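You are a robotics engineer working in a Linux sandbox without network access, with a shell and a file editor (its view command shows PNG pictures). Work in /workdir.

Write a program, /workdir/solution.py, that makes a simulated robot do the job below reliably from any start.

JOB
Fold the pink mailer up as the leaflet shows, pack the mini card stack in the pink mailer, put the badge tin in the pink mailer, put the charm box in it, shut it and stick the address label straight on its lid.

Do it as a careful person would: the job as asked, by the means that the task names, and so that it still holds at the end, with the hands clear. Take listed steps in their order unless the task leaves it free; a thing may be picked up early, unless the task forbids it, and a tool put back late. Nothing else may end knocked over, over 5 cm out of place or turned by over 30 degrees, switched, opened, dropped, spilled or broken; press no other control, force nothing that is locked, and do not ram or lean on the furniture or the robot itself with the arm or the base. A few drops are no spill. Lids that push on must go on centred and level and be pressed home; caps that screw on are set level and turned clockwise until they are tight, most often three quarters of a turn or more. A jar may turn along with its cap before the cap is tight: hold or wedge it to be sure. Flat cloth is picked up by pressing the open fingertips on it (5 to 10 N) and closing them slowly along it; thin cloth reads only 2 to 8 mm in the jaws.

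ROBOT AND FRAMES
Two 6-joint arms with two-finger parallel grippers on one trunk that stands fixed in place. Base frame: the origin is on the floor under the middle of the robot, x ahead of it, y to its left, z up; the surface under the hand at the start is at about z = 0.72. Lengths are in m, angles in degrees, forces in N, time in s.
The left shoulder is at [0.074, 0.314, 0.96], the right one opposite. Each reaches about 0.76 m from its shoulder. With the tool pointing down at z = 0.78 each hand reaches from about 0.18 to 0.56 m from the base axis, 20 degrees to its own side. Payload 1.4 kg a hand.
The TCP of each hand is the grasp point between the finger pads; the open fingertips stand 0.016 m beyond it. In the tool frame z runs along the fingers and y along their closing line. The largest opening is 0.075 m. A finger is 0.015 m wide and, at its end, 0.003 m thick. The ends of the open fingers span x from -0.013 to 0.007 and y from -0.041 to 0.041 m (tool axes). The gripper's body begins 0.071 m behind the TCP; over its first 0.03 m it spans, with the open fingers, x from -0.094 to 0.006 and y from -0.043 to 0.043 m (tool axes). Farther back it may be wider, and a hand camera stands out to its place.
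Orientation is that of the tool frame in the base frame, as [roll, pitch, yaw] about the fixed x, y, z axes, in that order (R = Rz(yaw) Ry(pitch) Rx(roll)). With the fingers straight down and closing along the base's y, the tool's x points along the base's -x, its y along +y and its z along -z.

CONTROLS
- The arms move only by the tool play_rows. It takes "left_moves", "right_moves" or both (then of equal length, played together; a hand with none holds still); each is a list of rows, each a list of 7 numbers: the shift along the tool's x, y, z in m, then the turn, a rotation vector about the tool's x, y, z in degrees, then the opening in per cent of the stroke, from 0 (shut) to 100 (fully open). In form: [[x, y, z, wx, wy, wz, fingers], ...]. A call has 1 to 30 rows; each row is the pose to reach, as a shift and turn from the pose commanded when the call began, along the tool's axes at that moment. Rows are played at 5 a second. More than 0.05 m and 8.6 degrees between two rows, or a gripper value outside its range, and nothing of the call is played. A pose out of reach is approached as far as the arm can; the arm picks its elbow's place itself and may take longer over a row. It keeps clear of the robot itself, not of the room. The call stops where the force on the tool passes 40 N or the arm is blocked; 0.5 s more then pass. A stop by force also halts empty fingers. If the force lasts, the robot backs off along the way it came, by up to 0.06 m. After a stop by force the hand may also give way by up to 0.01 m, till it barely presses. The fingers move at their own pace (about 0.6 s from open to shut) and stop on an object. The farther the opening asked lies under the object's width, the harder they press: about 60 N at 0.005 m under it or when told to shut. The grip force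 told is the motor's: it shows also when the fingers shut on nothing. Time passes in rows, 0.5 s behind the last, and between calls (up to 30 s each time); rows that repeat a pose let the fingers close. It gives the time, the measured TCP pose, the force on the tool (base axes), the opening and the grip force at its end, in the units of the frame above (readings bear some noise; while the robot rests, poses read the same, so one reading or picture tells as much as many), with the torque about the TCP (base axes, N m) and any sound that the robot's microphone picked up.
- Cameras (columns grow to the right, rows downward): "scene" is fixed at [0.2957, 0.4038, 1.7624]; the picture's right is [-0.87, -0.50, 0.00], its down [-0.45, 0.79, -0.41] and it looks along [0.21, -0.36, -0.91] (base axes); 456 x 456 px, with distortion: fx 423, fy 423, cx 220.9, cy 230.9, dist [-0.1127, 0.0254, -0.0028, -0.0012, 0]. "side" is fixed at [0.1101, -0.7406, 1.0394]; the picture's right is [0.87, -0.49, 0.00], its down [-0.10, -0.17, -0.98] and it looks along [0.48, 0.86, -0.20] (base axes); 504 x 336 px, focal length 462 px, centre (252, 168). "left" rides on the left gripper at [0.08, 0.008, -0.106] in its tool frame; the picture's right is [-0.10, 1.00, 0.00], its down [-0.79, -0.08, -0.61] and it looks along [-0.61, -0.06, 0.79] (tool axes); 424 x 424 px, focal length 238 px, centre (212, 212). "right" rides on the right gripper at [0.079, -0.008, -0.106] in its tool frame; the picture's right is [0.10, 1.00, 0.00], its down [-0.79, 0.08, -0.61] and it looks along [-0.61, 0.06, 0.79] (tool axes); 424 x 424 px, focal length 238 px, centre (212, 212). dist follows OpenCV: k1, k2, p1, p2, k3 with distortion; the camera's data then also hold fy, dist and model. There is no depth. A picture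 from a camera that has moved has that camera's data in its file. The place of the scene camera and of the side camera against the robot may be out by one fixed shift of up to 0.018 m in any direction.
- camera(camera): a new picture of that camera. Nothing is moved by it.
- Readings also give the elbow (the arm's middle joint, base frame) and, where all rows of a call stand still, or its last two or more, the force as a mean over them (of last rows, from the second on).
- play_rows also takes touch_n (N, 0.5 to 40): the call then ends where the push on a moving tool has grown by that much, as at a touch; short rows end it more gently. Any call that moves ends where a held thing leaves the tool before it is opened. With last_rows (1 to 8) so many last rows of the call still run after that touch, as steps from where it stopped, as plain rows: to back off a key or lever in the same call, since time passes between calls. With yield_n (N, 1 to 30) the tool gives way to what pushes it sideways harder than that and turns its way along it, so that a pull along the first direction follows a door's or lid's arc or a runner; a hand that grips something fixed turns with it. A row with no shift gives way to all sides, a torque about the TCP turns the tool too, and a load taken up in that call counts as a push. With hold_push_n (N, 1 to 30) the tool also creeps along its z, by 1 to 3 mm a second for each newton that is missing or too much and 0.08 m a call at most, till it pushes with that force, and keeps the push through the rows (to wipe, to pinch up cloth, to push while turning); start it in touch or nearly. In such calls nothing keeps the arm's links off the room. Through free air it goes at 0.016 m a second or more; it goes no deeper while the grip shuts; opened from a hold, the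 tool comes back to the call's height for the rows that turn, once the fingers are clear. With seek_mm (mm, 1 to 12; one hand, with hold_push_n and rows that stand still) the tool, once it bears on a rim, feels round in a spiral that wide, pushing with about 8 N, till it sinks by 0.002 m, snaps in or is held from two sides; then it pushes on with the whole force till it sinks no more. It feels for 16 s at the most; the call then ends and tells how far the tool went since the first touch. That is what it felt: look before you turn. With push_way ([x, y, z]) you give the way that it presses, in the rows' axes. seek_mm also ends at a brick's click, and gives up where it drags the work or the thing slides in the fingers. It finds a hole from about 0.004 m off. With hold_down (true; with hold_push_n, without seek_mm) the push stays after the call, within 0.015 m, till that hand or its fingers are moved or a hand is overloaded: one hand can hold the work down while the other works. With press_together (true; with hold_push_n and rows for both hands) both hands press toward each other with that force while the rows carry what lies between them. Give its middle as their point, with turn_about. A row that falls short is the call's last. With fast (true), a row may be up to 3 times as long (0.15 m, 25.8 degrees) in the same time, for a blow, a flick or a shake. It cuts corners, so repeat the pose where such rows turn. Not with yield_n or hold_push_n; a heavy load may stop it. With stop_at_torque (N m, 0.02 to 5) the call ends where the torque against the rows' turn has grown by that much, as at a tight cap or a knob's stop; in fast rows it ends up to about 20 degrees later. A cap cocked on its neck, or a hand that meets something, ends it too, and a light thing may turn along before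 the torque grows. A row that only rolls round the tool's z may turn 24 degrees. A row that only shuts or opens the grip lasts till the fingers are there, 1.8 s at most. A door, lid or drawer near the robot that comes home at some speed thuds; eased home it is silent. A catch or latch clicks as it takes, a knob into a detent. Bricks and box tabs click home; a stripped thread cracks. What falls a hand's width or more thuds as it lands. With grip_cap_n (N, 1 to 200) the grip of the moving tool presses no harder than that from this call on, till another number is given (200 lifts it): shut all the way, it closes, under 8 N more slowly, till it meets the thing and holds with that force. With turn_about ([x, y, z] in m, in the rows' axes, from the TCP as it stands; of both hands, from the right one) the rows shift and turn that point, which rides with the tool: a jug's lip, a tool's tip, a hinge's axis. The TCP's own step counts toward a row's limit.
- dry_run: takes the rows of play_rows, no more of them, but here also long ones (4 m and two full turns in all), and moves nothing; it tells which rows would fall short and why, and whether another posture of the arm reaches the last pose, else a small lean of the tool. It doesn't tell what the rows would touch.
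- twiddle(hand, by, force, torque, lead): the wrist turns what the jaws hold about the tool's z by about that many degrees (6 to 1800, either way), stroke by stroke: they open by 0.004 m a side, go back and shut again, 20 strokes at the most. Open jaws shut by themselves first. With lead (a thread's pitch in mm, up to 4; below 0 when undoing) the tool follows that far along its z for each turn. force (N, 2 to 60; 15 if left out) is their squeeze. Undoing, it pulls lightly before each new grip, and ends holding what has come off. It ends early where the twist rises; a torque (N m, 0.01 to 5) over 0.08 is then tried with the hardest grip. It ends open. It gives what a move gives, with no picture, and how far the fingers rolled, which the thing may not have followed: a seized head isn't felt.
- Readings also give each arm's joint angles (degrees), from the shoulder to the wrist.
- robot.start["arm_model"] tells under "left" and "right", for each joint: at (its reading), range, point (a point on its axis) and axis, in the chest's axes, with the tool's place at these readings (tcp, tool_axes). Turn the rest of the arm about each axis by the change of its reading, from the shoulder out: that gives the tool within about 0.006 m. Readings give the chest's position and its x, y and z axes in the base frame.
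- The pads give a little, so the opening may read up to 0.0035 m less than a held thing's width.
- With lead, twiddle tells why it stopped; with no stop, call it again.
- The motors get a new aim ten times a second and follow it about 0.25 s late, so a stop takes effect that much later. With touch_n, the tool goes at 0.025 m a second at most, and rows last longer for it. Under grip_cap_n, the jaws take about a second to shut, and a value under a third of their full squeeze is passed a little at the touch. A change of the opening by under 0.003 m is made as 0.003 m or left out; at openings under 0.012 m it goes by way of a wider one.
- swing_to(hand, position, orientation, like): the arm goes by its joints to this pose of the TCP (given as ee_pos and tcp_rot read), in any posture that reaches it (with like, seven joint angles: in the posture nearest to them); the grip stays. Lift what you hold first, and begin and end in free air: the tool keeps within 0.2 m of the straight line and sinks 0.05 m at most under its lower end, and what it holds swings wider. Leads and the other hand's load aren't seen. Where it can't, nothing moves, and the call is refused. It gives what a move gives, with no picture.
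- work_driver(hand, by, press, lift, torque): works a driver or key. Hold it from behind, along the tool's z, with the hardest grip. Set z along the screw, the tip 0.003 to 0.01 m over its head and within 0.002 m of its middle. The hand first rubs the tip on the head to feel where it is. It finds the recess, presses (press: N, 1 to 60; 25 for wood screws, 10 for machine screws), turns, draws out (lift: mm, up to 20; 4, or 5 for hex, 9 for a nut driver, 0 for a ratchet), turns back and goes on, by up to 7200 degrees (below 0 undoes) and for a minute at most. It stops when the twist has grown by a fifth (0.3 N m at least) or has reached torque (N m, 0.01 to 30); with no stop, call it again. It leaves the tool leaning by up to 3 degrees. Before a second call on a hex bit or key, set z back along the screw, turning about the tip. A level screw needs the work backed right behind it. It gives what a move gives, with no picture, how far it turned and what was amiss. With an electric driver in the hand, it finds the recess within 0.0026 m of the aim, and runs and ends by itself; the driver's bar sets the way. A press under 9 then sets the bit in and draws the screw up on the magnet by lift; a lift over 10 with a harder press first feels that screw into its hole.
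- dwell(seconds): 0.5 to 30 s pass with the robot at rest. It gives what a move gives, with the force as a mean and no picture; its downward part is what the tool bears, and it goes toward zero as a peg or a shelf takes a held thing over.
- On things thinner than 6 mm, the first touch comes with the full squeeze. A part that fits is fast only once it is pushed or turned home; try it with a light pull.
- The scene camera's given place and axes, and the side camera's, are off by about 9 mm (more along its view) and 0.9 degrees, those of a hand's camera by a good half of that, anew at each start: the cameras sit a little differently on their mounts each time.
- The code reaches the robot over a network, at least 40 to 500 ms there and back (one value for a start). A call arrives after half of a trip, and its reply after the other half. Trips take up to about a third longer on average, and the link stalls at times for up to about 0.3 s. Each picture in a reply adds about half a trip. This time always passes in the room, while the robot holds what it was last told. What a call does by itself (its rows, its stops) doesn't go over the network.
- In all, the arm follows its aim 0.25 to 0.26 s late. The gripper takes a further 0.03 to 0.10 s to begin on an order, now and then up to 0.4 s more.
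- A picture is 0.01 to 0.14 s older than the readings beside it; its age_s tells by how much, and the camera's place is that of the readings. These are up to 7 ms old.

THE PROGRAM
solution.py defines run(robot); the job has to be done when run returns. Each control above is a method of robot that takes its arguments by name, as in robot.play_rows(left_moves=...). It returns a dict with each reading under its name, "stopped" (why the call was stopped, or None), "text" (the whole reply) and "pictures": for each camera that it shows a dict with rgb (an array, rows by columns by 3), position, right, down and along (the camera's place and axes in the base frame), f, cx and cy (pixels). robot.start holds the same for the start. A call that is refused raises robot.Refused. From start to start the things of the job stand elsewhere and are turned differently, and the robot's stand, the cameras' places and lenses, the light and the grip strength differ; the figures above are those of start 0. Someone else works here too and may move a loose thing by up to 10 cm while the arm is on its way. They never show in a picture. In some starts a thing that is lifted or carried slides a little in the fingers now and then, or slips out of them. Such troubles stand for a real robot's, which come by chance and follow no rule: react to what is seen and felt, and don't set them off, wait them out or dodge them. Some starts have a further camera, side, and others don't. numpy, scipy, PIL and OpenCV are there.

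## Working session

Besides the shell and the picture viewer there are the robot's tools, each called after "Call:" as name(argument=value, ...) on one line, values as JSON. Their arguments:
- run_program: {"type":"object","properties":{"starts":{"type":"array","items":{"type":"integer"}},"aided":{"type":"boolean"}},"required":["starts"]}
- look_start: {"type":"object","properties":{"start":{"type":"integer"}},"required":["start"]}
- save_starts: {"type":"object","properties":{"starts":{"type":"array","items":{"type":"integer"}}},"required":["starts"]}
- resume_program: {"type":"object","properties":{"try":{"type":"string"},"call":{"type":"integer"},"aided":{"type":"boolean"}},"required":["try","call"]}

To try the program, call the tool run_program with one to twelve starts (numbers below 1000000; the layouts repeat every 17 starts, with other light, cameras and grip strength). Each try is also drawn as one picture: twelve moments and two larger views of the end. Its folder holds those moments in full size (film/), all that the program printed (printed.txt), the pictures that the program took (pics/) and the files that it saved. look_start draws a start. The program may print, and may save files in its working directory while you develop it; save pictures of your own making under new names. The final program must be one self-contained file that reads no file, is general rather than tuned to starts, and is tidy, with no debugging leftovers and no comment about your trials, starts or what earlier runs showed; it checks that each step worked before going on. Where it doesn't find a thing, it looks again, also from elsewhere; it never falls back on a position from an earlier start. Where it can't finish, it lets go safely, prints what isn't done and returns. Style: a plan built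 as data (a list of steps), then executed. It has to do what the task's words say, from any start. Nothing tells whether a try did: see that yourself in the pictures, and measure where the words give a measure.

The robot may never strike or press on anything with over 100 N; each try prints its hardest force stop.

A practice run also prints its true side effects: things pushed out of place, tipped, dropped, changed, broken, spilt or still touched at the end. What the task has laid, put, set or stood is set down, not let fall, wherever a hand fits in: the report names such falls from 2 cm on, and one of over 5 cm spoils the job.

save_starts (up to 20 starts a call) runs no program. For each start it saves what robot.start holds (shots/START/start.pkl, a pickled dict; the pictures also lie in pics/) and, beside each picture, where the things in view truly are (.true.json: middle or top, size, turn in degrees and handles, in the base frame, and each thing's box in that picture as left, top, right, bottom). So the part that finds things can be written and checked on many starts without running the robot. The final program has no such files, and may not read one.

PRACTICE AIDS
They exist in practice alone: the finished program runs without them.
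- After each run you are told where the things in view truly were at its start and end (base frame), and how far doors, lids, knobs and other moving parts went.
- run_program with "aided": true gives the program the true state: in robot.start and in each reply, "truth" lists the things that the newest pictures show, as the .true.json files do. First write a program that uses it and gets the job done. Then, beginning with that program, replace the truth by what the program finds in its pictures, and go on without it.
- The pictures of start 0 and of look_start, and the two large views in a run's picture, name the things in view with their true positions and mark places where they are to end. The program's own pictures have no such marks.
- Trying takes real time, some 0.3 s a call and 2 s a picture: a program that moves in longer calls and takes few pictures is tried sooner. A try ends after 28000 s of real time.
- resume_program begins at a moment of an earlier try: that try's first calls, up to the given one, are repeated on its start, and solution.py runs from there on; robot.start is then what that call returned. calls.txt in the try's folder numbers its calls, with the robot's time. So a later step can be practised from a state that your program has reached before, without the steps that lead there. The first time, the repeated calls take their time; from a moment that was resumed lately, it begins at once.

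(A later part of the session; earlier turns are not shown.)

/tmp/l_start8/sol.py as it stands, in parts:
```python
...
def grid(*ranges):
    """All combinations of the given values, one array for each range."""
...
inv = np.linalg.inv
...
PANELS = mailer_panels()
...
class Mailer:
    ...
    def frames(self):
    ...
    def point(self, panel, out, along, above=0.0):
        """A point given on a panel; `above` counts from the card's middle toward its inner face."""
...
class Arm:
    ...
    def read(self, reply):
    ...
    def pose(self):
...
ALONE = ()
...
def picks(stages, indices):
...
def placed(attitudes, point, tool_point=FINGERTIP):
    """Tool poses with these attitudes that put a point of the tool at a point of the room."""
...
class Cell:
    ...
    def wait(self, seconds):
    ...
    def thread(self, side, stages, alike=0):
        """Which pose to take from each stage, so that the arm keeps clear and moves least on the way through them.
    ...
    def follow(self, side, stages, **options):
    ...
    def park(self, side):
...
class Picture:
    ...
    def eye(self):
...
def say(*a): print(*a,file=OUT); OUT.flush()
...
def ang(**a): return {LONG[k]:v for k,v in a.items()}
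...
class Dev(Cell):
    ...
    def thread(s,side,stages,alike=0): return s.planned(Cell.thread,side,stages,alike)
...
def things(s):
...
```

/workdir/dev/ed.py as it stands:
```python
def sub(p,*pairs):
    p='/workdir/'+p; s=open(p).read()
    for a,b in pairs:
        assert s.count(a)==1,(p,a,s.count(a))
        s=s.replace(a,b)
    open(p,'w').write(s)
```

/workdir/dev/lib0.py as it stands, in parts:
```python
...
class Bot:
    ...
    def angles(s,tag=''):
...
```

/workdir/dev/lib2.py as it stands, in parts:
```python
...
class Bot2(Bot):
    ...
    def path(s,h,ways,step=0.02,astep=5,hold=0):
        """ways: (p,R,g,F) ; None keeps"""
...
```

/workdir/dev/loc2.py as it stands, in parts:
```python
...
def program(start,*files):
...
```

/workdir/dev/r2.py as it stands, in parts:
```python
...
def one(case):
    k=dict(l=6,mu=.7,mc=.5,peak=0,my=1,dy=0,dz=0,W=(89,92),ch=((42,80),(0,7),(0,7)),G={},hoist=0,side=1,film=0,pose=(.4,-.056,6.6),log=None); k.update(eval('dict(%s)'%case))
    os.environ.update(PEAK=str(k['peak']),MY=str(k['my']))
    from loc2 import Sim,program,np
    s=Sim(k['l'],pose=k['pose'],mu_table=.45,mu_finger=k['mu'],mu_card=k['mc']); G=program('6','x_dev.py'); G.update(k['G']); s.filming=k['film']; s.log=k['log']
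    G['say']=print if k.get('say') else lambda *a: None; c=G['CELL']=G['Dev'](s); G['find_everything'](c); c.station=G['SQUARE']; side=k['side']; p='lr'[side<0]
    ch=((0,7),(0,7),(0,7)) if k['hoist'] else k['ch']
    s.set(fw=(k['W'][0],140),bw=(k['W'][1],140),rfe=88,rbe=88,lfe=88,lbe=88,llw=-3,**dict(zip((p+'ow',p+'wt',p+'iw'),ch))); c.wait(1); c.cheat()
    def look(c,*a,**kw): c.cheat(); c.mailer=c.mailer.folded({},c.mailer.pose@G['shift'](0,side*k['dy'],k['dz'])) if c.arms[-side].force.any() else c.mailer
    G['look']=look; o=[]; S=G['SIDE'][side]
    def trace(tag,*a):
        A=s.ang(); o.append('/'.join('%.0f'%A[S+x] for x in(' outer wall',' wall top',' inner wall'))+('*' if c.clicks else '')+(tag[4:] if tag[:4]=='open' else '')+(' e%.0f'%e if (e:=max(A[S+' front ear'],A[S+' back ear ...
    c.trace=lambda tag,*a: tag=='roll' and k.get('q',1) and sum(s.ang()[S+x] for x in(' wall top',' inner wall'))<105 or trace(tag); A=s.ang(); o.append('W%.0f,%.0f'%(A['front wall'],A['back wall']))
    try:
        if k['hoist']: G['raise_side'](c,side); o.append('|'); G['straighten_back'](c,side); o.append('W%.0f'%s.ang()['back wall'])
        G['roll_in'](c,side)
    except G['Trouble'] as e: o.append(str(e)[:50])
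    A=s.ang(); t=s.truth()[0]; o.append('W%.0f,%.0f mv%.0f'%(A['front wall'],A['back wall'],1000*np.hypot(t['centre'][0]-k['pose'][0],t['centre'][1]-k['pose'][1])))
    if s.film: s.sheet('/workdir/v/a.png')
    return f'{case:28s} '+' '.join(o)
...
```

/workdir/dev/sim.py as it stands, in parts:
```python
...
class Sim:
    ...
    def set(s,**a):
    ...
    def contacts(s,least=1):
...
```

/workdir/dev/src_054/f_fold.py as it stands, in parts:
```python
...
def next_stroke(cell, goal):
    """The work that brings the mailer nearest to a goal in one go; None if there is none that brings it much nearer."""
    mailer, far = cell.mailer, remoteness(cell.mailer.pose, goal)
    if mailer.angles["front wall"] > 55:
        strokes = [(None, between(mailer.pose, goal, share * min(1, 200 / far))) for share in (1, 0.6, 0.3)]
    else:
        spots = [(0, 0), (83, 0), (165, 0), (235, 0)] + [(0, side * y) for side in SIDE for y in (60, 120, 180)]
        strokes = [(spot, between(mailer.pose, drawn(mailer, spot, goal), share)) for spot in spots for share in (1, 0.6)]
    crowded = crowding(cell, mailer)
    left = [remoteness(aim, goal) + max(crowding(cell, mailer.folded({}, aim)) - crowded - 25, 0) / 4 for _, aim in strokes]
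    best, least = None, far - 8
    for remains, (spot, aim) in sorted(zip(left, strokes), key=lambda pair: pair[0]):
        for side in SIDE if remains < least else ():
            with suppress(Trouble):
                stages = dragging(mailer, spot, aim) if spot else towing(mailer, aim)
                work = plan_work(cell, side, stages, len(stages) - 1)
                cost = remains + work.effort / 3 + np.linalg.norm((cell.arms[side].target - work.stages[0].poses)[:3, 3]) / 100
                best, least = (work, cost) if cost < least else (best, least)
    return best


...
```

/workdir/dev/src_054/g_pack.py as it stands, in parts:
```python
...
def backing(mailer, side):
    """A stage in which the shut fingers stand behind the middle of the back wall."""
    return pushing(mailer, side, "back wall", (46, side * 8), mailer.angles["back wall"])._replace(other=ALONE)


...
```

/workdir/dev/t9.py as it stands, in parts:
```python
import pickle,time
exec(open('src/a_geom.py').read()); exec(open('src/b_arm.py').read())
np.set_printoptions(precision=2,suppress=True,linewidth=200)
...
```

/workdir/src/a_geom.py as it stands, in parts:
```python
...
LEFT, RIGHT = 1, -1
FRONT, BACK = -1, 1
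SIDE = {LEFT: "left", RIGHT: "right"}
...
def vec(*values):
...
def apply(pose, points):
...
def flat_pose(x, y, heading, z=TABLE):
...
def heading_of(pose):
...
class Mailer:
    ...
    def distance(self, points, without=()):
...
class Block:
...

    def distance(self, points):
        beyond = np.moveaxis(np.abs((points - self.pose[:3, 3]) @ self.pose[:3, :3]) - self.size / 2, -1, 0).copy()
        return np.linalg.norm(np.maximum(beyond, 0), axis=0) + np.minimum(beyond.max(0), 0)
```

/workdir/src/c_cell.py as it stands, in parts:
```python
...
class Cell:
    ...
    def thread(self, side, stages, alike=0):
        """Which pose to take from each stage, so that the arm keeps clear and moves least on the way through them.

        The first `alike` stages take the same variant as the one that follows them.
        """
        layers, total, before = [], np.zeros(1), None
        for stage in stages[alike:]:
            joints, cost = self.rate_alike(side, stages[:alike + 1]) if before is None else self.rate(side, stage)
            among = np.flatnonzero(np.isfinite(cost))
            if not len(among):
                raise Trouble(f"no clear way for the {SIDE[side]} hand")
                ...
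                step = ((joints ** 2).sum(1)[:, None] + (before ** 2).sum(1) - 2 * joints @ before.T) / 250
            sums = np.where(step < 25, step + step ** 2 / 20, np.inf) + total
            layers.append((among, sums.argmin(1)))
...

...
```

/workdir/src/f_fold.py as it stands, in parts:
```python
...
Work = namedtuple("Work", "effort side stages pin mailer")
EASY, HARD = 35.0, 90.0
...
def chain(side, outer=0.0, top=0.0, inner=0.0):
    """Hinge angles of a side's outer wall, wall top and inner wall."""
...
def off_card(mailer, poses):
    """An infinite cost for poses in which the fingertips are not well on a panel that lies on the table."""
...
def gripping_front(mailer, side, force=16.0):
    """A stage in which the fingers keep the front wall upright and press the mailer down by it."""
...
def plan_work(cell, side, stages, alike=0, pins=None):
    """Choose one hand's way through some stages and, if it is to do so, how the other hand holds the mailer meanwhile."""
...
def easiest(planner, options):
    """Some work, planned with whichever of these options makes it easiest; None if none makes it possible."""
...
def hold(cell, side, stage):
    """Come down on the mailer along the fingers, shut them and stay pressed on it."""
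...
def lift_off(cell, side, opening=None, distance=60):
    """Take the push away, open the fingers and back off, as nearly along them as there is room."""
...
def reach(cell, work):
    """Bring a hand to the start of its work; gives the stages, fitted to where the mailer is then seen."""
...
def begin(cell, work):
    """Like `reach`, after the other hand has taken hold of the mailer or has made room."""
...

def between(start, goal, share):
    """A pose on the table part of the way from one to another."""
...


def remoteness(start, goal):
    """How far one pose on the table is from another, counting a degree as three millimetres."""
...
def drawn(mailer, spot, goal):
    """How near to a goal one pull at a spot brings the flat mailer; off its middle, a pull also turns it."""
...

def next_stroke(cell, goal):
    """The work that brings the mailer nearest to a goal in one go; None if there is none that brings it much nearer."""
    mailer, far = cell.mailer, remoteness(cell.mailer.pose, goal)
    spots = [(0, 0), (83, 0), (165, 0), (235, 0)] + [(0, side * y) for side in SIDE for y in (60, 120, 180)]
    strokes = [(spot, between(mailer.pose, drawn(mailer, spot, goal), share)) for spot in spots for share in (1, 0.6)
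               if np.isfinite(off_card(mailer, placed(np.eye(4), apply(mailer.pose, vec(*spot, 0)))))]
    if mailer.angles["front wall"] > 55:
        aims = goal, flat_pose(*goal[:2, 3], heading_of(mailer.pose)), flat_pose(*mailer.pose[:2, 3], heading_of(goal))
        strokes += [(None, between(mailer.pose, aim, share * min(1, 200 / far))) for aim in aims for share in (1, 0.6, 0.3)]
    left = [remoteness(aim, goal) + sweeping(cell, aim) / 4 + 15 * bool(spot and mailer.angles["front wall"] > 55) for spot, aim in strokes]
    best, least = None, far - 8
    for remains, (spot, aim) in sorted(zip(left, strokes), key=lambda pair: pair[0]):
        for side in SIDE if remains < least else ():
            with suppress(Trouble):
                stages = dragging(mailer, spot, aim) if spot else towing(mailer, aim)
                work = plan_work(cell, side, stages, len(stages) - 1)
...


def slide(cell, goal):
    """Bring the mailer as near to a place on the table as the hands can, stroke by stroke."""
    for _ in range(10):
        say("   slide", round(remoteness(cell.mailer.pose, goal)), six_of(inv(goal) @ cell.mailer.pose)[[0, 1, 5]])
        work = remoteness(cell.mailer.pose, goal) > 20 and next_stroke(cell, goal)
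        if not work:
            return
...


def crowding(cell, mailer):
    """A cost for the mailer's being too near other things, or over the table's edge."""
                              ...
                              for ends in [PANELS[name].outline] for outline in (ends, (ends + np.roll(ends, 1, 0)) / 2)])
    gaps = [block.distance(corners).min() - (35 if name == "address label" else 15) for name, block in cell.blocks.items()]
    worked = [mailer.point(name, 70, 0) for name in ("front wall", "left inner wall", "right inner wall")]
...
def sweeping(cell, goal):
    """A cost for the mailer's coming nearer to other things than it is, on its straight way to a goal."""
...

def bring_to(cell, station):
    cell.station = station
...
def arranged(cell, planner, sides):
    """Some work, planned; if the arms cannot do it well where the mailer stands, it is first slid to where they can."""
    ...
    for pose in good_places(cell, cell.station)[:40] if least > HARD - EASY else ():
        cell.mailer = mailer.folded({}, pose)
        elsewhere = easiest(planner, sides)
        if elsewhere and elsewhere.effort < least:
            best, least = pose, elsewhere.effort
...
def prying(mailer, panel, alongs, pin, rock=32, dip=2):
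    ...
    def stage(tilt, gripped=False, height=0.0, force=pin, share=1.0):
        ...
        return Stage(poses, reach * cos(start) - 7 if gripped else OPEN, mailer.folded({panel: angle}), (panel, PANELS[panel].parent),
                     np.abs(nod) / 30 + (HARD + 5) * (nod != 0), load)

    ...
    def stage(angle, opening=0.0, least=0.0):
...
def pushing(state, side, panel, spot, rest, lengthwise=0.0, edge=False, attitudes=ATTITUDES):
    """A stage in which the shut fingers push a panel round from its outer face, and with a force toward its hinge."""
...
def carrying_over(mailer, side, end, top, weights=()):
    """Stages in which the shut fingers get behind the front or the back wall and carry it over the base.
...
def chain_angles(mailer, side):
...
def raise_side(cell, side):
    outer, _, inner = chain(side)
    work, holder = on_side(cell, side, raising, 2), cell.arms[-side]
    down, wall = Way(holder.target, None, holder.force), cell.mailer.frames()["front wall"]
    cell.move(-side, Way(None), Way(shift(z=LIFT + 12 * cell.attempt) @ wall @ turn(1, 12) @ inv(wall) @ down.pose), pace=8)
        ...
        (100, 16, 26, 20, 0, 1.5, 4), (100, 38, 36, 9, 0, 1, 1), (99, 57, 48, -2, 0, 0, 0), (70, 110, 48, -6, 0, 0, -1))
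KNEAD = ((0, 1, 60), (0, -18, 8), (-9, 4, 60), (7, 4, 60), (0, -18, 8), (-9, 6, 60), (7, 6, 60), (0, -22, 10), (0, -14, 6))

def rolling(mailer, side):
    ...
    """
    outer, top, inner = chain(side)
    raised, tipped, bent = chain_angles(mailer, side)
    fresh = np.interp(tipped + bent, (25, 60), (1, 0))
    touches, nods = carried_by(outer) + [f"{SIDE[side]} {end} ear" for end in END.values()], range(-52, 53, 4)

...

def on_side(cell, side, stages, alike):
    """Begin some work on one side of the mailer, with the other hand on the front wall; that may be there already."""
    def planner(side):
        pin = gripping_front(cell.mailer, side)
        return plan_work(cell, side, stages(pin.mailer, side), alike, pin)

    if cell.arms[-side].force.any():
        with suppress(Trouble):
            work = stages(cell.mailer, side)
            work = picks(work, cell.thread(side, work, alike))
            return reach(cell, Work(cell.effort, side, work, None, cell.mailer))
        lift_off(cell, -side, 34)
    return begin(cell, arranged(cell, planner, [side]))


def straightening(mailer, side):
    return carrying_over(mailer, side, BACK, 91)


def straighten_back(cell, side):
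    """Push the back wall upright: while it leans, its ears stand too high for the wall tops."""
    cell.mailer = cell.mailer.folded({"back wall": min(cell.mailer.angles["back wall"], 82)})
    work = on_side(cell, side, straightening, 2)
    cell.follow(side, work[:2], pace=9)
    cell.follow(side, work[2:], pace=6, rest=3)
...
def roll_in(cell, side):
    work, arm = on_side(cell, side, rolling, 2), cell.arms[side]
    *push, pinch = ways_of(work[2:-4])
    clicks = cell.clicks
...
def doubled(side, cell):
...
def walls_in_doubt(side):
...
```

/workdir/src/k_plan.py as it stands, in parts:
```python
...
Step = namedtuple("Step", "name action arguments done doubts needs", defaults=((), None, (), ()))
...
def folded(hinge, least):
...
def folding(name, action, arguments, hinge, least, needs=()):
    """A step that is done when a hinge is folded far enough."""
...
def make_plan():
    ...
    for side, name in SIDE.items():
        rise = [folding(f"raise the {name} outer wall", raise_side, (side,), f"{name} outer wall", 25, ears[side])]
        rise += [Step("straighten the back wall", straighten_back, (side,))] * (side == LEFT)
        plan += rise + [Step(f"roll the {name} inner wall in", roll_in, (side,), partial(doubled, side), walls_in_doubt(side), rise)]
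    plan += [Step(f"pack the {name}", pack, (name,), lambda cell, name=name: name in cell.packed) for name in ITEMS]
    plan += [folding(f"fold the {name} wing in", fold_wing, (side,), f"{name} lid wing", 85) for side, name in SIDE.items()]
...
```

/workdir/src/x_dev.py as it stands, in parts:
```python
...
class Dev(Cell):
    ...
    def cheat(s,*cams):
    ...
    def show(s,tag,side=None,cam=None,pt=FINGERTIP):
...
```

```bash
cd /workdir/dev; python3 - <<'E'
from ed import sub
sub('src/a_geom.py',("""    def distance(self, points):
        beyond = np.moveaxis(np.abs((points - self.pose[:3, 3]) @ self.pose[:3, :3]) - self.size / 2, -1, 0).copy()
        return np.linalg.norm(np.maximum(beyond, 0), axis=0) + np.minimum(beyond.max(0), 0)""","""    def distance(self, points):
        \"\"\"How far points lie from the box; inside it, how far they would have to go sideways to leave it, as less than nothing.\"\"\"
        beyond = np.moveaxis(np.abs((points - self.pose[:3, 3]) @ self.pose[:3, :3]) - self.size / 2, -1, 0).copy()
        return np.linalg.norm(np.maximum(beyond, 0), axis=0) + np.minimum(beyond[:2].max(0), 0) * (beyond[2] < 0)"""))
sub('src/f_fold.py',
("""    gaps = [block.distance(corners).min() - (35 if name == "address label" else 15) for name, block in cell.blocks.items()]""",
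 """    gaps = [block.distance(corners).min() - {"address label": 35, "mat": 6}.get(name, 15) for name, block in cell.blocks.items()]"""),
("(HARD + 5) * (nod != 0), load)","HARD * (panel == \"front wall\") * (nod != 0), load)"),
("""    spots = [(0, 0), (83, 0), (165, 0), (235, 0)] + [(0, side * y) for side in SIDE for y in (60, 120, 180)]
    strokes = [(spot, between(mailer.pose, drawn(mailer, spot, goal), share)) for spot in spots for share in (1, 0.6)
               if np.isfinite(off_card(mailer, placed(np.eye(4), apply(mailer.pose, vec(*spot, 0)))))]
    if mailer.angles["front wall"] > 55:
        aims = goal, flat_pose(*goal[:2, 3], heading_of(mailer.pose)), flat_pose(*mailer.pose[:2, 3], heading_of(goal))
        strokes += [(None, between(mailer.pose, aim, share * min(1, 200 / far))) for aim in aims for share in (1, 0.6, 0.3)]
    left = [remoteness(aim, goal) + sweeping(cell, aim) / 4 + 15 * bool(spot and mailer.angles["front wall"] > 55) for spot, aim in strokes]
""","""    if tow:
        aims = goal, flat_pose(*goal[:2, 3], heading_of(mailer.pose)), flat_pose(*mailer.pose[:2, 3], heading_of(goal))
        strokes = [(None, between(mailer.pose, aim, share * min(1, 200 / far))) for aim in aims for share in (1, 0.6, 0.3)]
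    else:
        spots = [(0, 0), (83, 0), (165, 0), (235, 0)] + [(0, side * y) for side in SIDE for y in (60, 120, 180)]
        strokes = [(spot, between(mailer.pose, drawn(mailer, spot, goal), share)) for spot in spots for share in (1, 0.6)]
    left = [remoteness(aim, goal) + sweeping(cell, aim) / 4 for _, aim in strokes]
"""),
("def next_stroke(cell, goal):","def next_stroke(cell, goal, tow):"),
("""        work = remoteness(cell.mailer.pose, goal) > 20 and next_stroke(cell, goal)
""","""        work = remoteness(cell.mailer.pose, goal) > 20 and (cell.mailer.angles["front wall"] > 55 and next_stroke(cell, goal, True)
                                                            or next_stroke(cell, goal, False))
"""),
("""        cell.mailer = mailer.folded({}, pose)
        elsewhere = easiest(planner, sides)
""","""        cell.mailer = mailer.folded({}, pose)
        elsewhere = remoteness(mailer.pose, pose) > 22 and easiest(planner, sides)
"""),
# roll: straighten at the same place, right before
("""def on_side(cell, side, stages, alike):
    \"\"\"Begin some work on one side of the mailer, with the other hand on the front wall; that may be there already.\"\"\"
    def planner(side):
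        pin = gripping_front(cell.mailer, side)
        return plan_work(cell, side, stages(pin.mailer, side), alike, pin)

    if cell.arms[-side].force.any():
        with suppress(Trouble):
            work = stages(cell.mailer, side)
            work = picks(work, cell.thread(side, work, alike))
            return reach(cell, Work(cell.effort, side, work, None, cell.mailer))
        lift_off(cell, -side, 34)
    return begin(cell, arranged(cell, planner, [side]))
""","""def hold_for(cell, side, *jobs):
    \"\"\"Have the other hand hold the front wall, at a place that suits some jobs on this side; it may be there already.\"\"\"
    def planner(side):
        pin = gripping_front(cell.mailer, side)
        works = [plan_work(cell, side, job(pin.mailer, side), 2, pin) for job in jobs]
        return works[0]._replace(effort=max(work.effort for work in works))

    if cell.arms[-side].force.any():
        with suppress(Trouble):
            if max(beside_holder(cell, side, job).effort for job in jobs) < HARD:
                return
        lift_off(cell, -side, 34)
    work = arranged(cell, planner, [side])
    cell.park(side)
    hold(cell, -side, work.pin)


def beside_holder(cell, side, job):
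    stages = job(cell.mailer, side)
    stages = picks(stages, cell.thread(side, stages, 2))
    return Work(cell.effort, side, stages, None, cell.mailer)
"""),
("""    work, holder = on_side(cell, side, raising, 2), cell.arms[-side]
""","""    hold_for(cell, side, raising)
    work, holder = reach(cell, beside_holder(cell, side, raising)), cell.arms[-side]
"""),
("""    return carrying_over(mailer, side, BACK, 91)
""","""    return carrying_over(mailer.folded({"back wall": min(mailer.angles["back wall"], 82)}), side, BACK, 91)
"""),
("""    cell.mailer = cell.mailer.folded({"back wall": min(cell.mailer.angles["back wall"], 82)})
    work = on_side(cell, side, straightening, 2)
""","""    work = reach(cell, beside_holder(cell, side, straightening))
"""),
("""    work, arm = on_side(cell, side, rolling, 2), cell.arms[side]
""","""    leaning = cell.mailer.angles["back wall"] < 83 or not doubled(-side, cell)
    hold_for(cell, side, rolling, *[straightening] * leaning)
    if leaning:
        straighten_back(cell, side)
    work, arm = reach(cell, beside_holder(cell, side, rolling)), cell.arms[side]
"""),
("(-9, 4, 60), (7, 4, 60), (0, -18, 8), (-9, 6, 60), (7, 6, 60)","(-9, 3, 60), (7, 3, 60), (0, -18, 8), (-9, 4, 60), (7, 4, 60)"),
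)
sub('src/k_plan.py',("""        rise = [folding(f"raise the {name} outer wall", raise_side, (side,), f"{name} outer wall", 25, ears[side])]
        rise += [Step("straighten the back wall", straighten_back, (side,))] * (side == LEFT)
        plan += rise + [Step(f"roll the {name} inner wall in", roll_in, (side,), partial(doubled, side), walls_in_doubt(side), rise)]
""","""        rise = folding(f"raise the {name} outer wall", raise_side, (side,), f"{name} outer wall", 25, ears[side])
        plan += [rise, Step(f"roll the {name} inner wall in", roll_in, (side,), partial(doubled, side), walls_in_doubt(side), [*ears[side], rise])]
"""))
sub('src/g_pack.py',("""    return pushing(mailer, side, "back wall", (46, side * 8), mailer.angles["back wall"])._replace(other=ALONE)
""","""    stages = [pushing(mailer, side, "back wall", (out, side * along), mailer.angles["back wall"]) for out, along in ((46, 8), (50, 26))]
    return stages[0]._replace(poses=np.concatenate([stage.poses for stage in stages]), cost=np.r_[stages[0].cost, stages[1].cost + 10], other=ALONE)
"""))
sub('dev/r2.py',("G['raise_side'](c,side); o.append('|'); G['straighten_back'](c,side); o.append('W%.0f'%s.ang()['back wall'])","G['raise_side'](c,side); o.append('|')"))
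E
grep -n "BEAM" ../src/*.py | head -3; cd ..; time T=290 dev/full.sh "{'TRIES':2}" 8 13 ; for l in 8 13; do echo "== $l"; awk '/^>>/{s=$0; sub(/>> /,"",s); n=0} /slide [0-9]/{if(!n++)printf "\n%s:", s; printf " %s", $2} /NO WAY/{w++} / done /{if(n){x=$0; sub(/.*\| /,"",x); printf "  -> %s noway %d", substr(x,1,28),w}; w=0}' /tmp/full_$l.txt; echo; done
```

```text
../src/b_arm.py:13:BEAM = Block(shift(55, 0, 825), (215, 800, 68))
../src/c_cell.py:138:                "beam": (np.minimum(BEAM.distance(centres), BEAM.distance(aimed) - self.caution), 18)}
8: [raise the front wall: arms cannot get at work] [raise the front wall: arms cannot get at work] END raise the front wall t218 slides 7
13: [fold the left back ear in: it has not come out as it should] TypeError: cant multiply sequence by non-int of type numpy.bool
END roll the left inner wall in t641 slides 16
== 8

slide the blank into reach: 161 107 89 76  -> [ 390.4 -138.3  721.5] 9.5 0 noway 2
crease the back wall: 156  -> [ 391.5 -143.9  721.4] 8.5 0 noway 57
raise the front wall: 111
raise the front wall: 111
== 13

slide the blank into reach: 185 135 104 80 56 40 24 7  -> [ 363.7 -112.1  721.4] 24.1  noway 2
raise the front wall: 40 20  -> [401.3 -73.6 721.4] 29.9 0.0 noway 7
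fold the right back ear in: 48 2  -> [357.3 -69.8 721.4] 30.0 0.0 noway 2
turn the mailer square: 28 3  -> [368.  -87.9 721.4] 25.5 0.0 noway 0
raise the left outer wall: 81 3  -> [ 398.8 -148.1  721.5] 5.5 0 noway 6
real	2m49.377s
user	5m3.500s
sys	0m0.396s
```

```bash
cd /workdir/dev; python3 - <<'E'
from ed import sub
s=open('/workdir/src/f_fold.py').read()
a=s.index("def crowding(cell, mailer):"); b=s.index("def bring_to(cell, station):")
s=s[:a]+'''def crowding(cell, places):
    """A cost for the mailer's being too near other things, or over the table's edge, at some places (x, y, heading)."""
    mailer, poses = cell.mailer.folded({}, np.eye(4)), flat_pose(*np.moveaxis(places, -1, 0))
    corners = np.concatenate([apply(frame, np.c_[outline, np.zeros(len(outline))]) for name, frame in mailer.frames().items()
                              for ends in [PANELS[name].outline] for outline in (ends, (ends + np.roll(ends, 1, 0)) / 2)])
    corners = apply(poses, corners[np.unique((corners / 14).round(), axis=0, return_index=True)[1]])
    gaps = [(block.distance(corners).min(-1) - {"address label": 35, "mat": 3}.get(name, 15)) * (0.7 if name == "mat" else 1)
            for name, block in cell.blocks.items()]
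    worked = np.array([mailer.point(name, 70, 0) for name in ("front wall", "left inner wall", "right inner wall")])
    gaps.append(apply(inv(cell.places["table's edge"]) @ poses, worked)[..., 0].min(-1) - 10)
    return (np.minimum(gaps, 0) ** 2).sum(0) / 4


def sweeping(cell, start, goal):
    """The worst crowding on the straight way between places."""
    return crowding(cell, start + (goal - start) * np.linspace(0, 1, 6).reshape(-1, 1, 1)).max(0)


def waypoint(cell, goal):
    """The pose to make for next: the goal, or one on a way to it that keeps the mailer off the other things."""
    start, end = place_of(cell.mailer.pose), place_of(goal)
    places = np.vstack([end, np.stack(grid(range(325, 446, 30), range(-230, 71, 25), range(-20, 41, 10)), 1)])
    legs = np.linalg.norm((places - [[start], [end]]) * (1, 1, 3), axis=2)
    crowded = np.maximum(sweeping(cell, start, places), sweeping(cell, places, end)) - crowding(cell, np.array([start, end])).max()
    best = (legs.sum(0) + 2 * np.maximum(crowded - 15, 0) + 20 * (legs[1] > 0) + 1000 * (legs[0] < 35) * (legs[1] > 0)).argmin()
    return flat_pose(*places[best])


def good_places(cell, best):
    """Places that the mailer has room in, those first that are nearest to the best one and to where it is."""
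    places = np.stack(grid(range(325, 446, 15), range(-230, 91, 20), range(-20, 41, 5)), 1)
    from_best, from_here = np.linalg.norm((places - [[place_of(best)], [place_of(cell.mailer.pose)]]) * (1, 1, 3), axis=2)
    costs, chosen = (from_best / 25) ** 2 + from_here / 40 + crowding(cell, places), []
    for i in np.argsort(costs):
        if costs[i] < costs.min() + 45 and all(remoteness(pose, flat_pose(*places[i])) > 32 for pose in chosen):
            chosen.append(flat_pose(*places[i]))
    return chosen


'''+s[b:]
open('/workdir/src/f_fold.py','w').write(s)
sub('src/f_fold.py',
("""    left = [remoteness(aim, goal) + sweeping(cell, aim) / 4 for _, aim in strokes]
""","""    here = place_of(mailer.pose)
    crowded = sweeping(cell, here, np.array([place_of(aim) for _, aim in strokes])) - crowding(cell, np.array([here, place_of(goal)])).max()
    left = [remoteness(aim, goal) for _, aim in strokes] + np.maximum(crowded - 25, 0) / 4
"""),
("""        aims = goal, flat_pose(*goal[:2, 3], heading_of(mailer.pose)), flat_pose(*mailer.pose[:2, 3], heading_of(goal))
        strokes = [(None, between(mailer.pose, aim, share * min(1, 200 / far))) for aim in aims for share in (1, 0.6, 0.3)]
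""","""        strokes = [(None, between(mailer.pose, goal, share * min(1, 200 / far))) for share in (1, 0.6, 0.3)]
"""),
("""        work = remoteness(cell.mailer.pose, goal) > 20 and (cell.mailer.angles["front wall"] > 55 and next_stroke(cell, goal, True)
                                                            or next_stroke(cell, goal, False))
        if not work:
""","""        aims = (waypoint(cell, goal), goal) if remoteness(cell.mailer.pose, goal) > 20 else ()
        strokes = (next_stroke(cell, aim, tow) for tow in (True, False)[cell.mailer.angles["front wall"] < 55:] for aim in aims)
        work = next(filter(None, strokes), None)
        if not work:
"""),
("(True, False)[cell.mailer.angles[\"front wall\"] < 55:]","([True, False] if cell.mailer.angles[\"front wall\"] > 55 else [False])"),
("    for _ in range(10):\n        say(\"   slide\"","    for _ in range(12):\n        say(\"   slide\""),
("def between(start, goal, share):","def place_of(pose):\n    return np.r_[pose[:2, 3], heading_of(pose)]\n\n\ndef between(start, goal, share):"),
("""    leaning = cell.mailer.angles["back wall"] < 83 or not doubled(-side, cell)
    hold_for(cell, side, rolling, *[straightening] * leaning)
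""","""    leaning = cell.mailer.angles["back wall"] < 83 or not doubled(-side, cell)
    hold_for(cell, side, *((rolling, straightening) if leaning else (rolling,)))
"""))
E
cat > sl.sh <<'E'
for l in "$@"; do echo "== $l"; awk '/^>>/{s=$0; sub(/>> /,"",s); n=0} /slide [0-9]/{if(!n++)printf "\n%s:", s; printf " %s", $2} /NO WAY/{w++} / done /{if(n){x=$0; sub(/.*\| /,"",x); printf "  -> %s noway %d", substr(x,1,28),w}; w=0}' /tmp/full_$l.txt | tail -n +2; echo; done
E
chmod +x sl.sh; awk '/>> fold the left back ear/{p=1} /raise the left/{p=0} p' /tmp/full_13.txt | cut -c1-220 | head; cd ..;  time T=290 dev/full.sh "{'TRIES':2,'TO':17}" 8 13 ; dev/sl.sh 8 13
```

```text
>> fold the left back ear in
   thread left 0.7s room 28 effort 27 {'mini card stack': (-1, 1), 'mailer': (-2, 2)} 0/-80/48 -120/-80/48
   thread right 0.8s room 45 effort 10 {'mailer': (-3, 14)} 0/30/24
#157 t503 in tip[ 80.9 119.7  18.5] err[-0.1  0.3  0.1] F[-1.3  4.2  5.7] w0.0 lag [4. 0.] | [368.  -87.9 721.4] 25.5 0.0 fw=82 bw=82 lfe=94 llw=-22 rfe=90 rbe=91
#159 t518 held tip[40.6 53.9 24.5] err[ 6.1 -2.9  3.3] F[-2.2  2.3  2.3] w0.0 lag [3. 0.] | [375.4 -91.9 721.4] 21.8 0.0 fw=82 bw=70 l=-0.6 lfe=93 lbe=15 llw=65 rfe=90 rbe=90
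   thread left 0.2s room 14 effort 1 {} 174/4/24
   TROUBLE it has not come out as it should
#164 t534 then | [375.4 -91.9 721.4] 21.8 0.0 fw=82 bw=77 lfe=92 lbe=15 llw=53 rfe=90 rbe=90
Trouble as I tried to fold the left back ear in: it has not come out as it should
   thread right 0.3s room 24 effort 0 {} -102/38/24
8: [roll the left inner wall in: no clear way for left hand] <roll the left inner wall in> <roll the right inner wall in> END roll the right inner wall in t776 slides 17
13: [fold the left back ear in: it has not come out as it should] [roll the left inner wall in: arms cannot get at work] [roll the left inner wall in: arms cannot get at work] END roll the left inner wall in t672 slides 20
== 8
slide the blank into reach: 165 142 120 87 80 29 11  -> [ 393.4 -106.4  721.5] 32.7  noway 2
loosen the left wing: 38 14  -> [ 422.6 -143.3  721.5] 36.5  noway 6
fold the right back ear in: 117 3  -> [327.5 -71.8 721.4] 30.1 0.0 noway 3
turn the mailer square: 16  -> [327.5 -71.8 721.4] 30.1 0.0 noway 0
fold the left front ear in: 123 55 2  -> [ 398.5 -149.5  721.4] 10.3  noway 2
raise the right outer wall: 101 3  -> [400.9 -53.4 721.5] 5.2 0.0  noway 1
== 13
slide the blank into reach: 188 137 107 101 64 28 11  -> [ 385.4 -101.   721.5] 23.1  noway 4
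loosen the left wing: 38 17  -> [ 339.4 -119.8  721.5] 22.4  noway 5
raise the front wall: 52 36 24 10  -> [398.6 -86.5 721.4] 30.9 0.0 noway 8
fold the right back ear in: 48 2  -> [356.7 -70.  721.4] 30.1 0.0 noway 3
turn the mailer square: 36 4  -> [355.2 -87.7 721.4] 21.0 0.0 noway 0
raise the left outer wall: 88 64 3  -> [ 430.3 -129.6  721.5] 5.4 0 noway 4
real	2m30.528s
user	4m46.984s
sys	0m0.259s
```

```bash
cd /workdir; for l in 8 13; do awk '/>> raise the left outer/{p=1} p' /tmp/full_$l.txt | grep -v " roll tip" | cut -c1-200 | head -26; echo; done;  awk '/>> fold the left back ear/{p=1} /raise the left/{p=0} p' /tmp/full_13.txt | cut -c1-220
```

```text
>> raise the left outer wall
   thread left 0.4s room 8 effort 6 {'beam': (-2, 0), 'mini card stack': (-1, 0), 'mailer': (-2, 2)} -2/-70/62 0/-75/70
   thread right 0.2s room 37 effort 4 {} -90/85/20 -90/85/20
   thread left 0.5s room 8 effort 6 {'beam': (-2, 0), 'mini card stack': (-1, 0), 'mailer': (-2, 2)} -2/-70/62 0/-75/70
#169 t558 lifted tip[-62.8 -30.  125. ] err[-1.2 -0.  -1.2] F[ 5.9  0.8 -2. ] w2.9 lag [4. 1.] | [ 396.9 -149.9  800.4] 10.3 4.5 fw=72 bw=81 lfe=91 lbe=93 llw=-23 rfe=91 rbe=93
#170 t560 under tip[-30.  195.3  37.6] err[-0.   0.5 -0.3] F[-2.   3.2 -4.9] w-0.0 lag [6. 1.] | [ 395.6 -149.5  799. ] 10.5 6.8 fw=70 bw=81 lfe=91 lbe=93 low=-0.5 llw=-23 rfe=91 rbe=93
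#171 t565 down tip[-52.4 -29.5  42.6] err[ 0.5  0.5 -0.9] F[-0.5 -0.6 20. ] w2.9 lag [42.  7.] | [ 399.  -149.2  721.5] 10.2 0.0 fw=88 bw=82 lfe=91 lbe=92 low=18 lwt=5.6 liw=5.2 llw=-23 rfe=91 rbe=93
#172 t569 up tip[-30.6 100.1 110.8] err[-0.6  1.1 -2.3] F[-0.3  4.7  0.1] w-0.0 lag [7. 1.] | [ 399.  -149.2  721.5] 10.2 0.0 fw=88 bw=82 lfe=91 lbe=92 low=82 lwt=4.7 liw=4.2 llw=-23 rfe=91 rbe=93
   thread left 0.1s room 13 effort 1 {} 50/-70/24
#176 t583 done | [ 398.9 -149.2  721.5] 10.3 0.0 fw=88 bw=82 lfe=91 lbe=92 low=48 llw=-23 rfe=91 rbe=93
>> roll the left inner wall in
   thread left 0.3s room 19 effort 46 {'mailer': (-8, 13)} 1/-84/38 0/0/20
   thread left 0.2s room 9 effort 21 {'mailer': (-9, 2)} 0/-115/60
   thread left 0.2s room 9 effort 21 {'mailer': (-9, 2)} 0/-115/60
#179 t591 upright tip[58.1 59.9 54.6] err[ 0.8 -0.1  1.2] F[11.5 -3.6 -2.8] w-0.0 lag [4. 0.] | [ 398.8 -149.2  721.5] 10.3 0.0 fw=88 bw=91 lfe=91 lbe=92 low=47 llw=-23 rfe=91 rbe=93
   NO WAY left [ 399. -149.   10.]
   TROUBLE no clear way for the left hand
#180 t594 then | [ 398.8 -149.2  721.5] 10.3 0.0 fw=88 bw=90 lfe=91 lbe=91 low=46 llw=-23 rfe=91 rbe=93
Trouble as I tried to roll the left inner wall in: no clear way for the left hand
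   thread right 0.3s room 47 effort 0 {} 110/-40/24
>> roll the left inner wall in
   thread left 0.2s room 28 effort 19 {'mailer': (-2, 13)} 3/-77/39 0/0/28
   thread right 0.4s room 44 effort 5 {'mailer': (-1, 19), 'other arm': (-2, 6)} -89/87/30 -89/87/30
   thread left 0.1s room 9 effort 21 {'mailer': (-8, 2)} 0/-115/60
   thread right 0.1s room 37 effort 4 {} -90/85/20 -90/85/20
   thread left 0.2s room 9 effort 21 {'mailer': (-8, 2)} 0/-115/60

>> raise the left outer wall
   NO WAY left [361. -91.  18.]
   NO WAY left [325. -70.  15.]
   NO WAY left [340. -50.  25.]
   NO WAY left [385. -90.  30.]
   thread left 0.4s room 13 effort 6 {'mini card stack': (-3, 0), 'mailer': (-2, 1)} -18/-85/58 -20/-90/70
   thread right 0.2s room 33 effort 4 {} -89/87/30 -89/87/30
   slide 88 [-65.3  44.8  12.8]
   thread left 0.1s room 26 effort 0 {} -91/-64/17 -89/-62/17
   thread right 0.1s room 48 effort 0 {} 90/-0/8 92/2/8
   slide 64 [-45.3   5.2  15. ]
   thread left 0.1s room 24 effort 0 {} -91/-64/17 -106/-79/17
   thread right 0.1s room 48 effort 0 {} 90/-0/8 75/-15/8
   slide 3 [-1.4  0.7  0.7]
   thread left 0.4s room 26 effort 6 {'mini card stack': (-3, 0), 'mailer': (-2, 2)} 6/-65/62 0/-75/70
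   thread right 0.2s room 33 effort 4 {} -89/87/30 -89/87/30
   thread left 0.6s room 26 effort 6 {'mini card stack': (-3, 0), 'mailer': (-2, 2)} 6/-65/62 0/-75/70
#193 t648 lifted tip[-62.7 -30.2 124.8] err[-0.9 -0.2 -1.4] F[ 5.8  0.8 -2.8] w2.9 lag [4. 1.] | [ 427.3 -129.7  802.3] 5.7 2.0 fw=74 bw=81 l=1.2 lfe=92 lbe=94 llw=56 rfe=88 rbe=90
#194 t650 under tip[-30.1 195.4  37.4] err[-0.1  0.3 -0.1] F[-2.   4.1  5.7] w-0.0 lag [3. 0.] | [ 427.  -129.6  801.8] 5.7 3.0 fw=73 bw=82 l=1.2 lfe=92 lbe=94 llw=56 rfe=88 rbe=90
#195 t654 down tip[-51.6 -30.2  43.3] err[ 1.6 -0.2 -0.1] F[-2.2 -0.4 20. ] w2.9 lag [48.  8.] | [ 430.3 -129.6  721.5] 5.4 0.0 fw=88 bw=82 l=1.2 lfe=92 lbe=94 low=19 lwt=5.5 liw=5.2 llw=56 rfe=88 rbe
#196 t659 up tip[-30.8 100.7 110.5] err[-0.8  1.7 -2.5] F[-3.   5.2  3. ] w-0.0 lag [5. 0.] | [ 430.3 -129.6  721.5] 5.4 0.0 fw=88 bw=80 l=1.1 lfe=92 lbe=94 low=82 lwt=4.8 liw=4.2 llw=72 rfe=88 rbe=90
   thread left 0.1s room 16 effort 2 {} 54/-66/24
#200 t672 done | [ 430.3 -129.6  721.5] 5.4 0.0 fw=88 bw=81 l=1.2 lfe=92 lbe=93 low=48 llw=59 rfe=88 rbe=90
>> roll the left inner wall in
   NO WAY left [ 430. -130.    5.]
   NO WAY left [ 430. -130.    5.]

>> fold the left back ear in
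   thread left 0.7s room 28 effort 28 {'mini card stack': (-1, 2), 'mailer': (-2, 2)} 0/-80/48 -120/-80/48
   thread right 0.9s room 41 effort 9 {'mailer': (-2, 14)} 0/30/24
#164 t530 in tip[ 80.8 119.7  18.6] err[-0.1  0.3  0.1] F[-0.9  3.8  4.7] w0.0 lag [4. 0.] | [355.1 -87.7 721.4] 21.0 0.0 fw=82 bw=82 lfe=94 llw=-21 rfe=88 rbe=91
#166 t544 held tip[40.5 54.3 24.4] err[ 6.1 -2.5  3.2] F[-3.2  2.7  2.3] w-0.0 lag [3. 0.] | [361.  -91.1 721.4] 17.8 0.0 fw=82 bw=69 lfe=93 lbe=14 llw=70 rfe=88 rbe=90
   thread left 0.2s room 9 effort 0 {} -161/9/24
   TROUBLE it has not come out as it should
#171 t562 then | [361.  -91.1 721.4] 17.8 0.0 fw=82 bw=78 l=1.2 lfe=92 lbe=15 llw=54 rfe=88 rbe=90
Trouble as I tried to fold the left back ear in: it has not come out as it should
   thread right 0.3s room 23 effort 0 {} -98/42/24
>> fold the left back ear in
   thread left 0.6s room 17 effort 42 {'mailer': (-9, 11), 'mini card stack': (-3, 10)} 0/-80/48 20/-65/60
   thread right 1.0s room 35 effort 8 {'mailer': (-2, 0)} 100/60/12
#177 t584 in tip[ 67.3 124.2  19.9] err[-0.1  0.3  0.1] F[-1.   4.   5.8] w0.0 lag [4. 0.] | [361.  -91.1 721.4] 17.8 0.0 fw=82 bw=81 l=1.2 lfe=92 lbe=15 llw=56 rfe=88 rbe=90
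#179 t597 held tip[39.  57.9 23.8] err[4.2 0.8 1.8] F[-1.5  4.1  4.9] w0.0 lag [4. 1.] | [361.  -91.1 721.4] 17.8 0.0 fw=82 bw=77 l=1.2 lfe=92 lbe=158 llw=58 rfe=88 rbe=90
   thread left 0.2s room 14 effort 1 {} -178/12/24
#184 t614 done | [361.  -91.1 721.4] 17.8 0.0 fw=82 bw=80 l=1.2 lfe=92 lbe=98 llw=56 rfe=88 rbe=90
```

```bash
cd /workdir/dev; python3 - <<'E'
from ed import sub
sub('src/c_cell.py',("step + step ** 2 / 20","step + np.maximum(step - 3, 0) ** 2 / 2"))
sub('src/f_fold.py',("""    outer, top, inner = chain(side)
    raised, tipped, bent = chain_angles(mailer, side)
""","""    outer, top, inner = chain(side)
    mailer = mailer.folded({"back wall": 90})
    raised, tipped, bent = chain_angles(mailer, side)
"""),("for job in jobs) < HARD:","for job in jobs) < EASY:"))
E
cd ..;  time T=290 dev/full.sh "{'TRIES':2}" 7 13 ; dev/sl.sh 7 13
```

```text
7: <roll the left inner wall in> <roll the right inner wall in> END press the label on t1067 slides 17
13: [fold the left back ear in: it has not come out as it should] [roll the left inner wall in: arms cannot get at work] [roll the left inner wall in: arms cannot get at work] END roll the left inner wall in t672 slides 20
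== 7
slide the blank into reach: 74 44 35 14  -> [ 343.4 -141.6  721.4] 32.5  noway 2
raise the front wall: 88 23 17  -> [ 415.2 -123.3  721.4] 37.6  noway 3
fold the right back ear in: 185 68 3  -> [446.3 -71.3 721.4] -19.4 0. noway 23
turn the mailer square: 3  -> [446.3 -71.3 721.4] -19.4 0. noway 0
roll the left inner wall in: 122 5  -> [410.8 -76.9 721.4] 23.5 0.0 noway 17
raise the right outer wall: 37 4  -> [415.7 -54.  721.5] 15.6 0.0 noway 2
fold the left wing in: 35 5  -> [403.  -52.7 721.4] 5.5 0.0  noway 1
== 13
slide the blank into reach: 188 137 107 101 64 28 11  -> [ 385.4 -101.   721.5] 23.1  noway 4
loosen the left wing: 38 17  -> [ 339.4 -119.8  721.5] 22.4  noway 5
raise the front wall: 52 36 24 10  -> [398.6 -86.5 721.4] 30.9 0.0 noway 8
fold the right back ear in: 48 2  -> [356.7 -70.  721.4] 30.1 0.0 noway 3
turn the mailer square: 36 4  -> [355.2 -87.7 721.4] 21.0 0.0 noway 0
raise the left outer wall: 88 64 3  -> [ 430.3 -129.7  721.5] 5.4 0 noway 4
real	3m59.777s
user	6m14.933s
sys	0m0.341s
```

```bash
cd /workdir; cat > dev/ear1.py <<'E'
import sys,os; sys.path.insert(0,'/workdir/dev')
from loc2 import Sim,program,np
s=Sim(13,pose=(.3551,-.0877,21),mu_table=.45,mu_finger=.7); G=program('13','x_dev.py'); G['say']=print; s.filming=0; G['VERBOSE']=2
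c=G['CELL']=G['Dev'](s); G['find_everything'](c); c.station=G['SQUARE']
s.set(fw=(84,140),bw=(83,140),rfe=88,rbe=88,lfe=94,llw=-22); c.wait(1); c.cheat()
def stepwise(cell,side,stages,**o):
    for x in stages:
        c.follow(side,[x],pace=9); c.show('x%.0f'%x.mailer.angles['left back ear'],side); print('     ',{k:float(v) for k,v in s.contacts().items() if 'table' not in k})
G['stepwise']=stepwise
G['fold_ear'](c,1,1)
E
timeout 100 python3 dev/ear1.py | cut -c1-230
```

```text
   thread left 0.7s room 28 effort 27 {'mini card stack': (-1, 2), 'mailer': (-2, 2)} 0/-80/48 -20/-60/48 -40/-60/48 -60/-60/48 -80/-80/48 -100/-80/48 -120/-80/48
   thread right 0.8s room 41 effort 12 {'mailer': (-4, 14)} 0/30/24
#8 t19 in tip[ 80.4 119.6  18.9] err[-0.1  0.3  0.1] F[-2.1  4.5  4.5] w0.0 lag [4. 0.] | [355.1 -87.7 721.4] 21.0 0.0 fw=78 bw=78 lfe=89 llw=-22 rfe=83 rbe=83
#9 t20 x2 tip[ 67.4 120.5  15.5] err[ 0.7  1.1 -1.1] F[ 5.2  0.1 -1.2] w-0.0 lag [4. 0.] | [355.1 -87.7 721.4] 21.0 0.0 fw=78 bw=78 lfe=89 lbe=4.1 llw=-22 rfe=83 rbe=83
      {('base', 'right_f-1_0'): 27.2}
#10 t22 x17 tip[ 49.1 121.1  16.5] err[-3.1  1.1 -2.1] F[ 6.  -0.6 -5.1] w-0.0 lag [7. 1.] | [355.1 -87.7 721.4] 21.0 0.0 fw=78 bw=86 lfe=89 lbe=19 llw=-22 rfe=83 rbe=83
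      {('base', 'right_f-1_0'): 27.2, ('left_back_ear', 'left_f-1_0'): 1.2}
#11 t23 x32 tip[ 41.4 118.6  18.2] err[-0.5  1.  -1.7] F[ 6.  -1.2 -6.4] w-0.0 lag [8. 1.] | [355.1 -87.7 721.4] 21.0 0.0 fw=78 bw=86 lfe=88 lbe=32 llw=-22 rfe=83 rbe=83
      {('base', 'right_f-1_0'): 27.2, ('left_back_ear', 'left_f-1_0'): 1.6}
#12 t24 x47 tip[ 41.8 126.   16.2] err[ 8.  12.8 -4.9] F[ 6.6  5.5 -3.6] w-0.0 lag [24.  5.] | [355.1 -87.7 721.4] 21.0 0.0 fw=78 bw=90 l=4.9 lfe=88 lbe=27 llw=-20 rfe=82 rbe=82
      {('base', 'right_f-1_0'): 30.7, ('lid', 'right_rail'): 3.8, ('left_lid_wing', 'left_rail'): 7.6}
#13 t26 x62 tip[ 25.1 108.3  21.4] err[-0.8  3.7 -0.7] F[-0.2  2.  -1.3] w0.0 lag [18.  3.] | [365.3 -98.9 721.4] 17.4 0.0 fw=77 bw=86 lfe=88 lbe=18 llw=54 rfe=82 rbe=82
      {('base', 'right_f-1_0'): 32.7, ('left_lid_wing', 'left_rail'): 2.2}
#14 t27 x78 tip[21.4 88.5 30.3] err[-0.7 -9.6  7.7] F[-0.1  3.   0.7] w-0.0 lag [1. 1.] | [365.3 -98.9 721.4] 17.4 0.0 fw=77 bw=81 lfe=88 lbe=18 llw=26 rfe=82 rbe=82
      {('base', 'right_f-1_0'): 28.4}
#15 t28 x93 tip[21.5 81.  29.4] err[ 1.7 -7.8  6.5] F[-3.3  3.   3.5] w0.0 lag [4. 1.] | [365.3 -98.9 721.4] 17.4 0.0 fw=77 bw=80 lfe=88 lbe=18 llw=24 rfe=82 rbe=82
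      {('base', 'right_f-1_0'): 27.9}
#16 t29 x108 tip[22.8 71.7 29.7] err[ 2.7 -7.7  6.9] F[0.  3.7 4.8] w-0.0 lag [3. 1.] | [365.3 -98.9 721.4] 17.4 0.0 fw=77 bw=80 lfe=88 lbe=17 llw=24 rfe=82 rbe=82
      {('base', 'right_f-1_0'): 27.8}
#17 t31 x123 tip[27.4 63.  29. ] err[ 3.9 -6.6  6.7] F[-0.2  3.7  4.4] w-0.0 lag [3. 1.] | [365.3 -98.9 721.4] 17.4 0.0 fw=77 bw=80 lfe=87 lbe=17 llw=23 rfe=82 rbe=82
      {('base', 'right_f-1_0'): 27.8}
#18 t32 x138 tip[33.9 57.  27.7] err[ 5.3 -5.   6. ] F[-3.8  3.2  3.2] w0.0 lag [4. 1.] | [365.3 -98.9 721.4] 17.4 0.0 fw=77 bw=79 lfe=87 lbe=17 llw=23 rfe=81 rbe=81
      {('base', 'right_f-1_0'): 27.7}
#19 t33 x153 tip[40.3 54.1 25.3] err[ 6.1 -2.7  4.4] F[-3.   3.3  4. ] w0.0 lag [4. 1.] | [365.3 -98.9 721.4] 17.4 0.0 fw=77 bw=78 lfe=87 lbe=17 llw=23 rfe=81 rbe=81
      {('base', 'right_f-1_0'): 27.7}
#20 t41 held tip[40.4 53.6 25.3] err[ 6.2 -3.2  4.4] F[-2.7  2.5  3.7] w-0.0 lag [4. 1.] | [365.3 -98.9 721.4] 17.4 0.0 fw=76 bw=76 lfe=86 lbe=17 llw=22 rfe=81 rbe=81
   thread left 0.1s room 9 effort 0 {} -161/9/24
```

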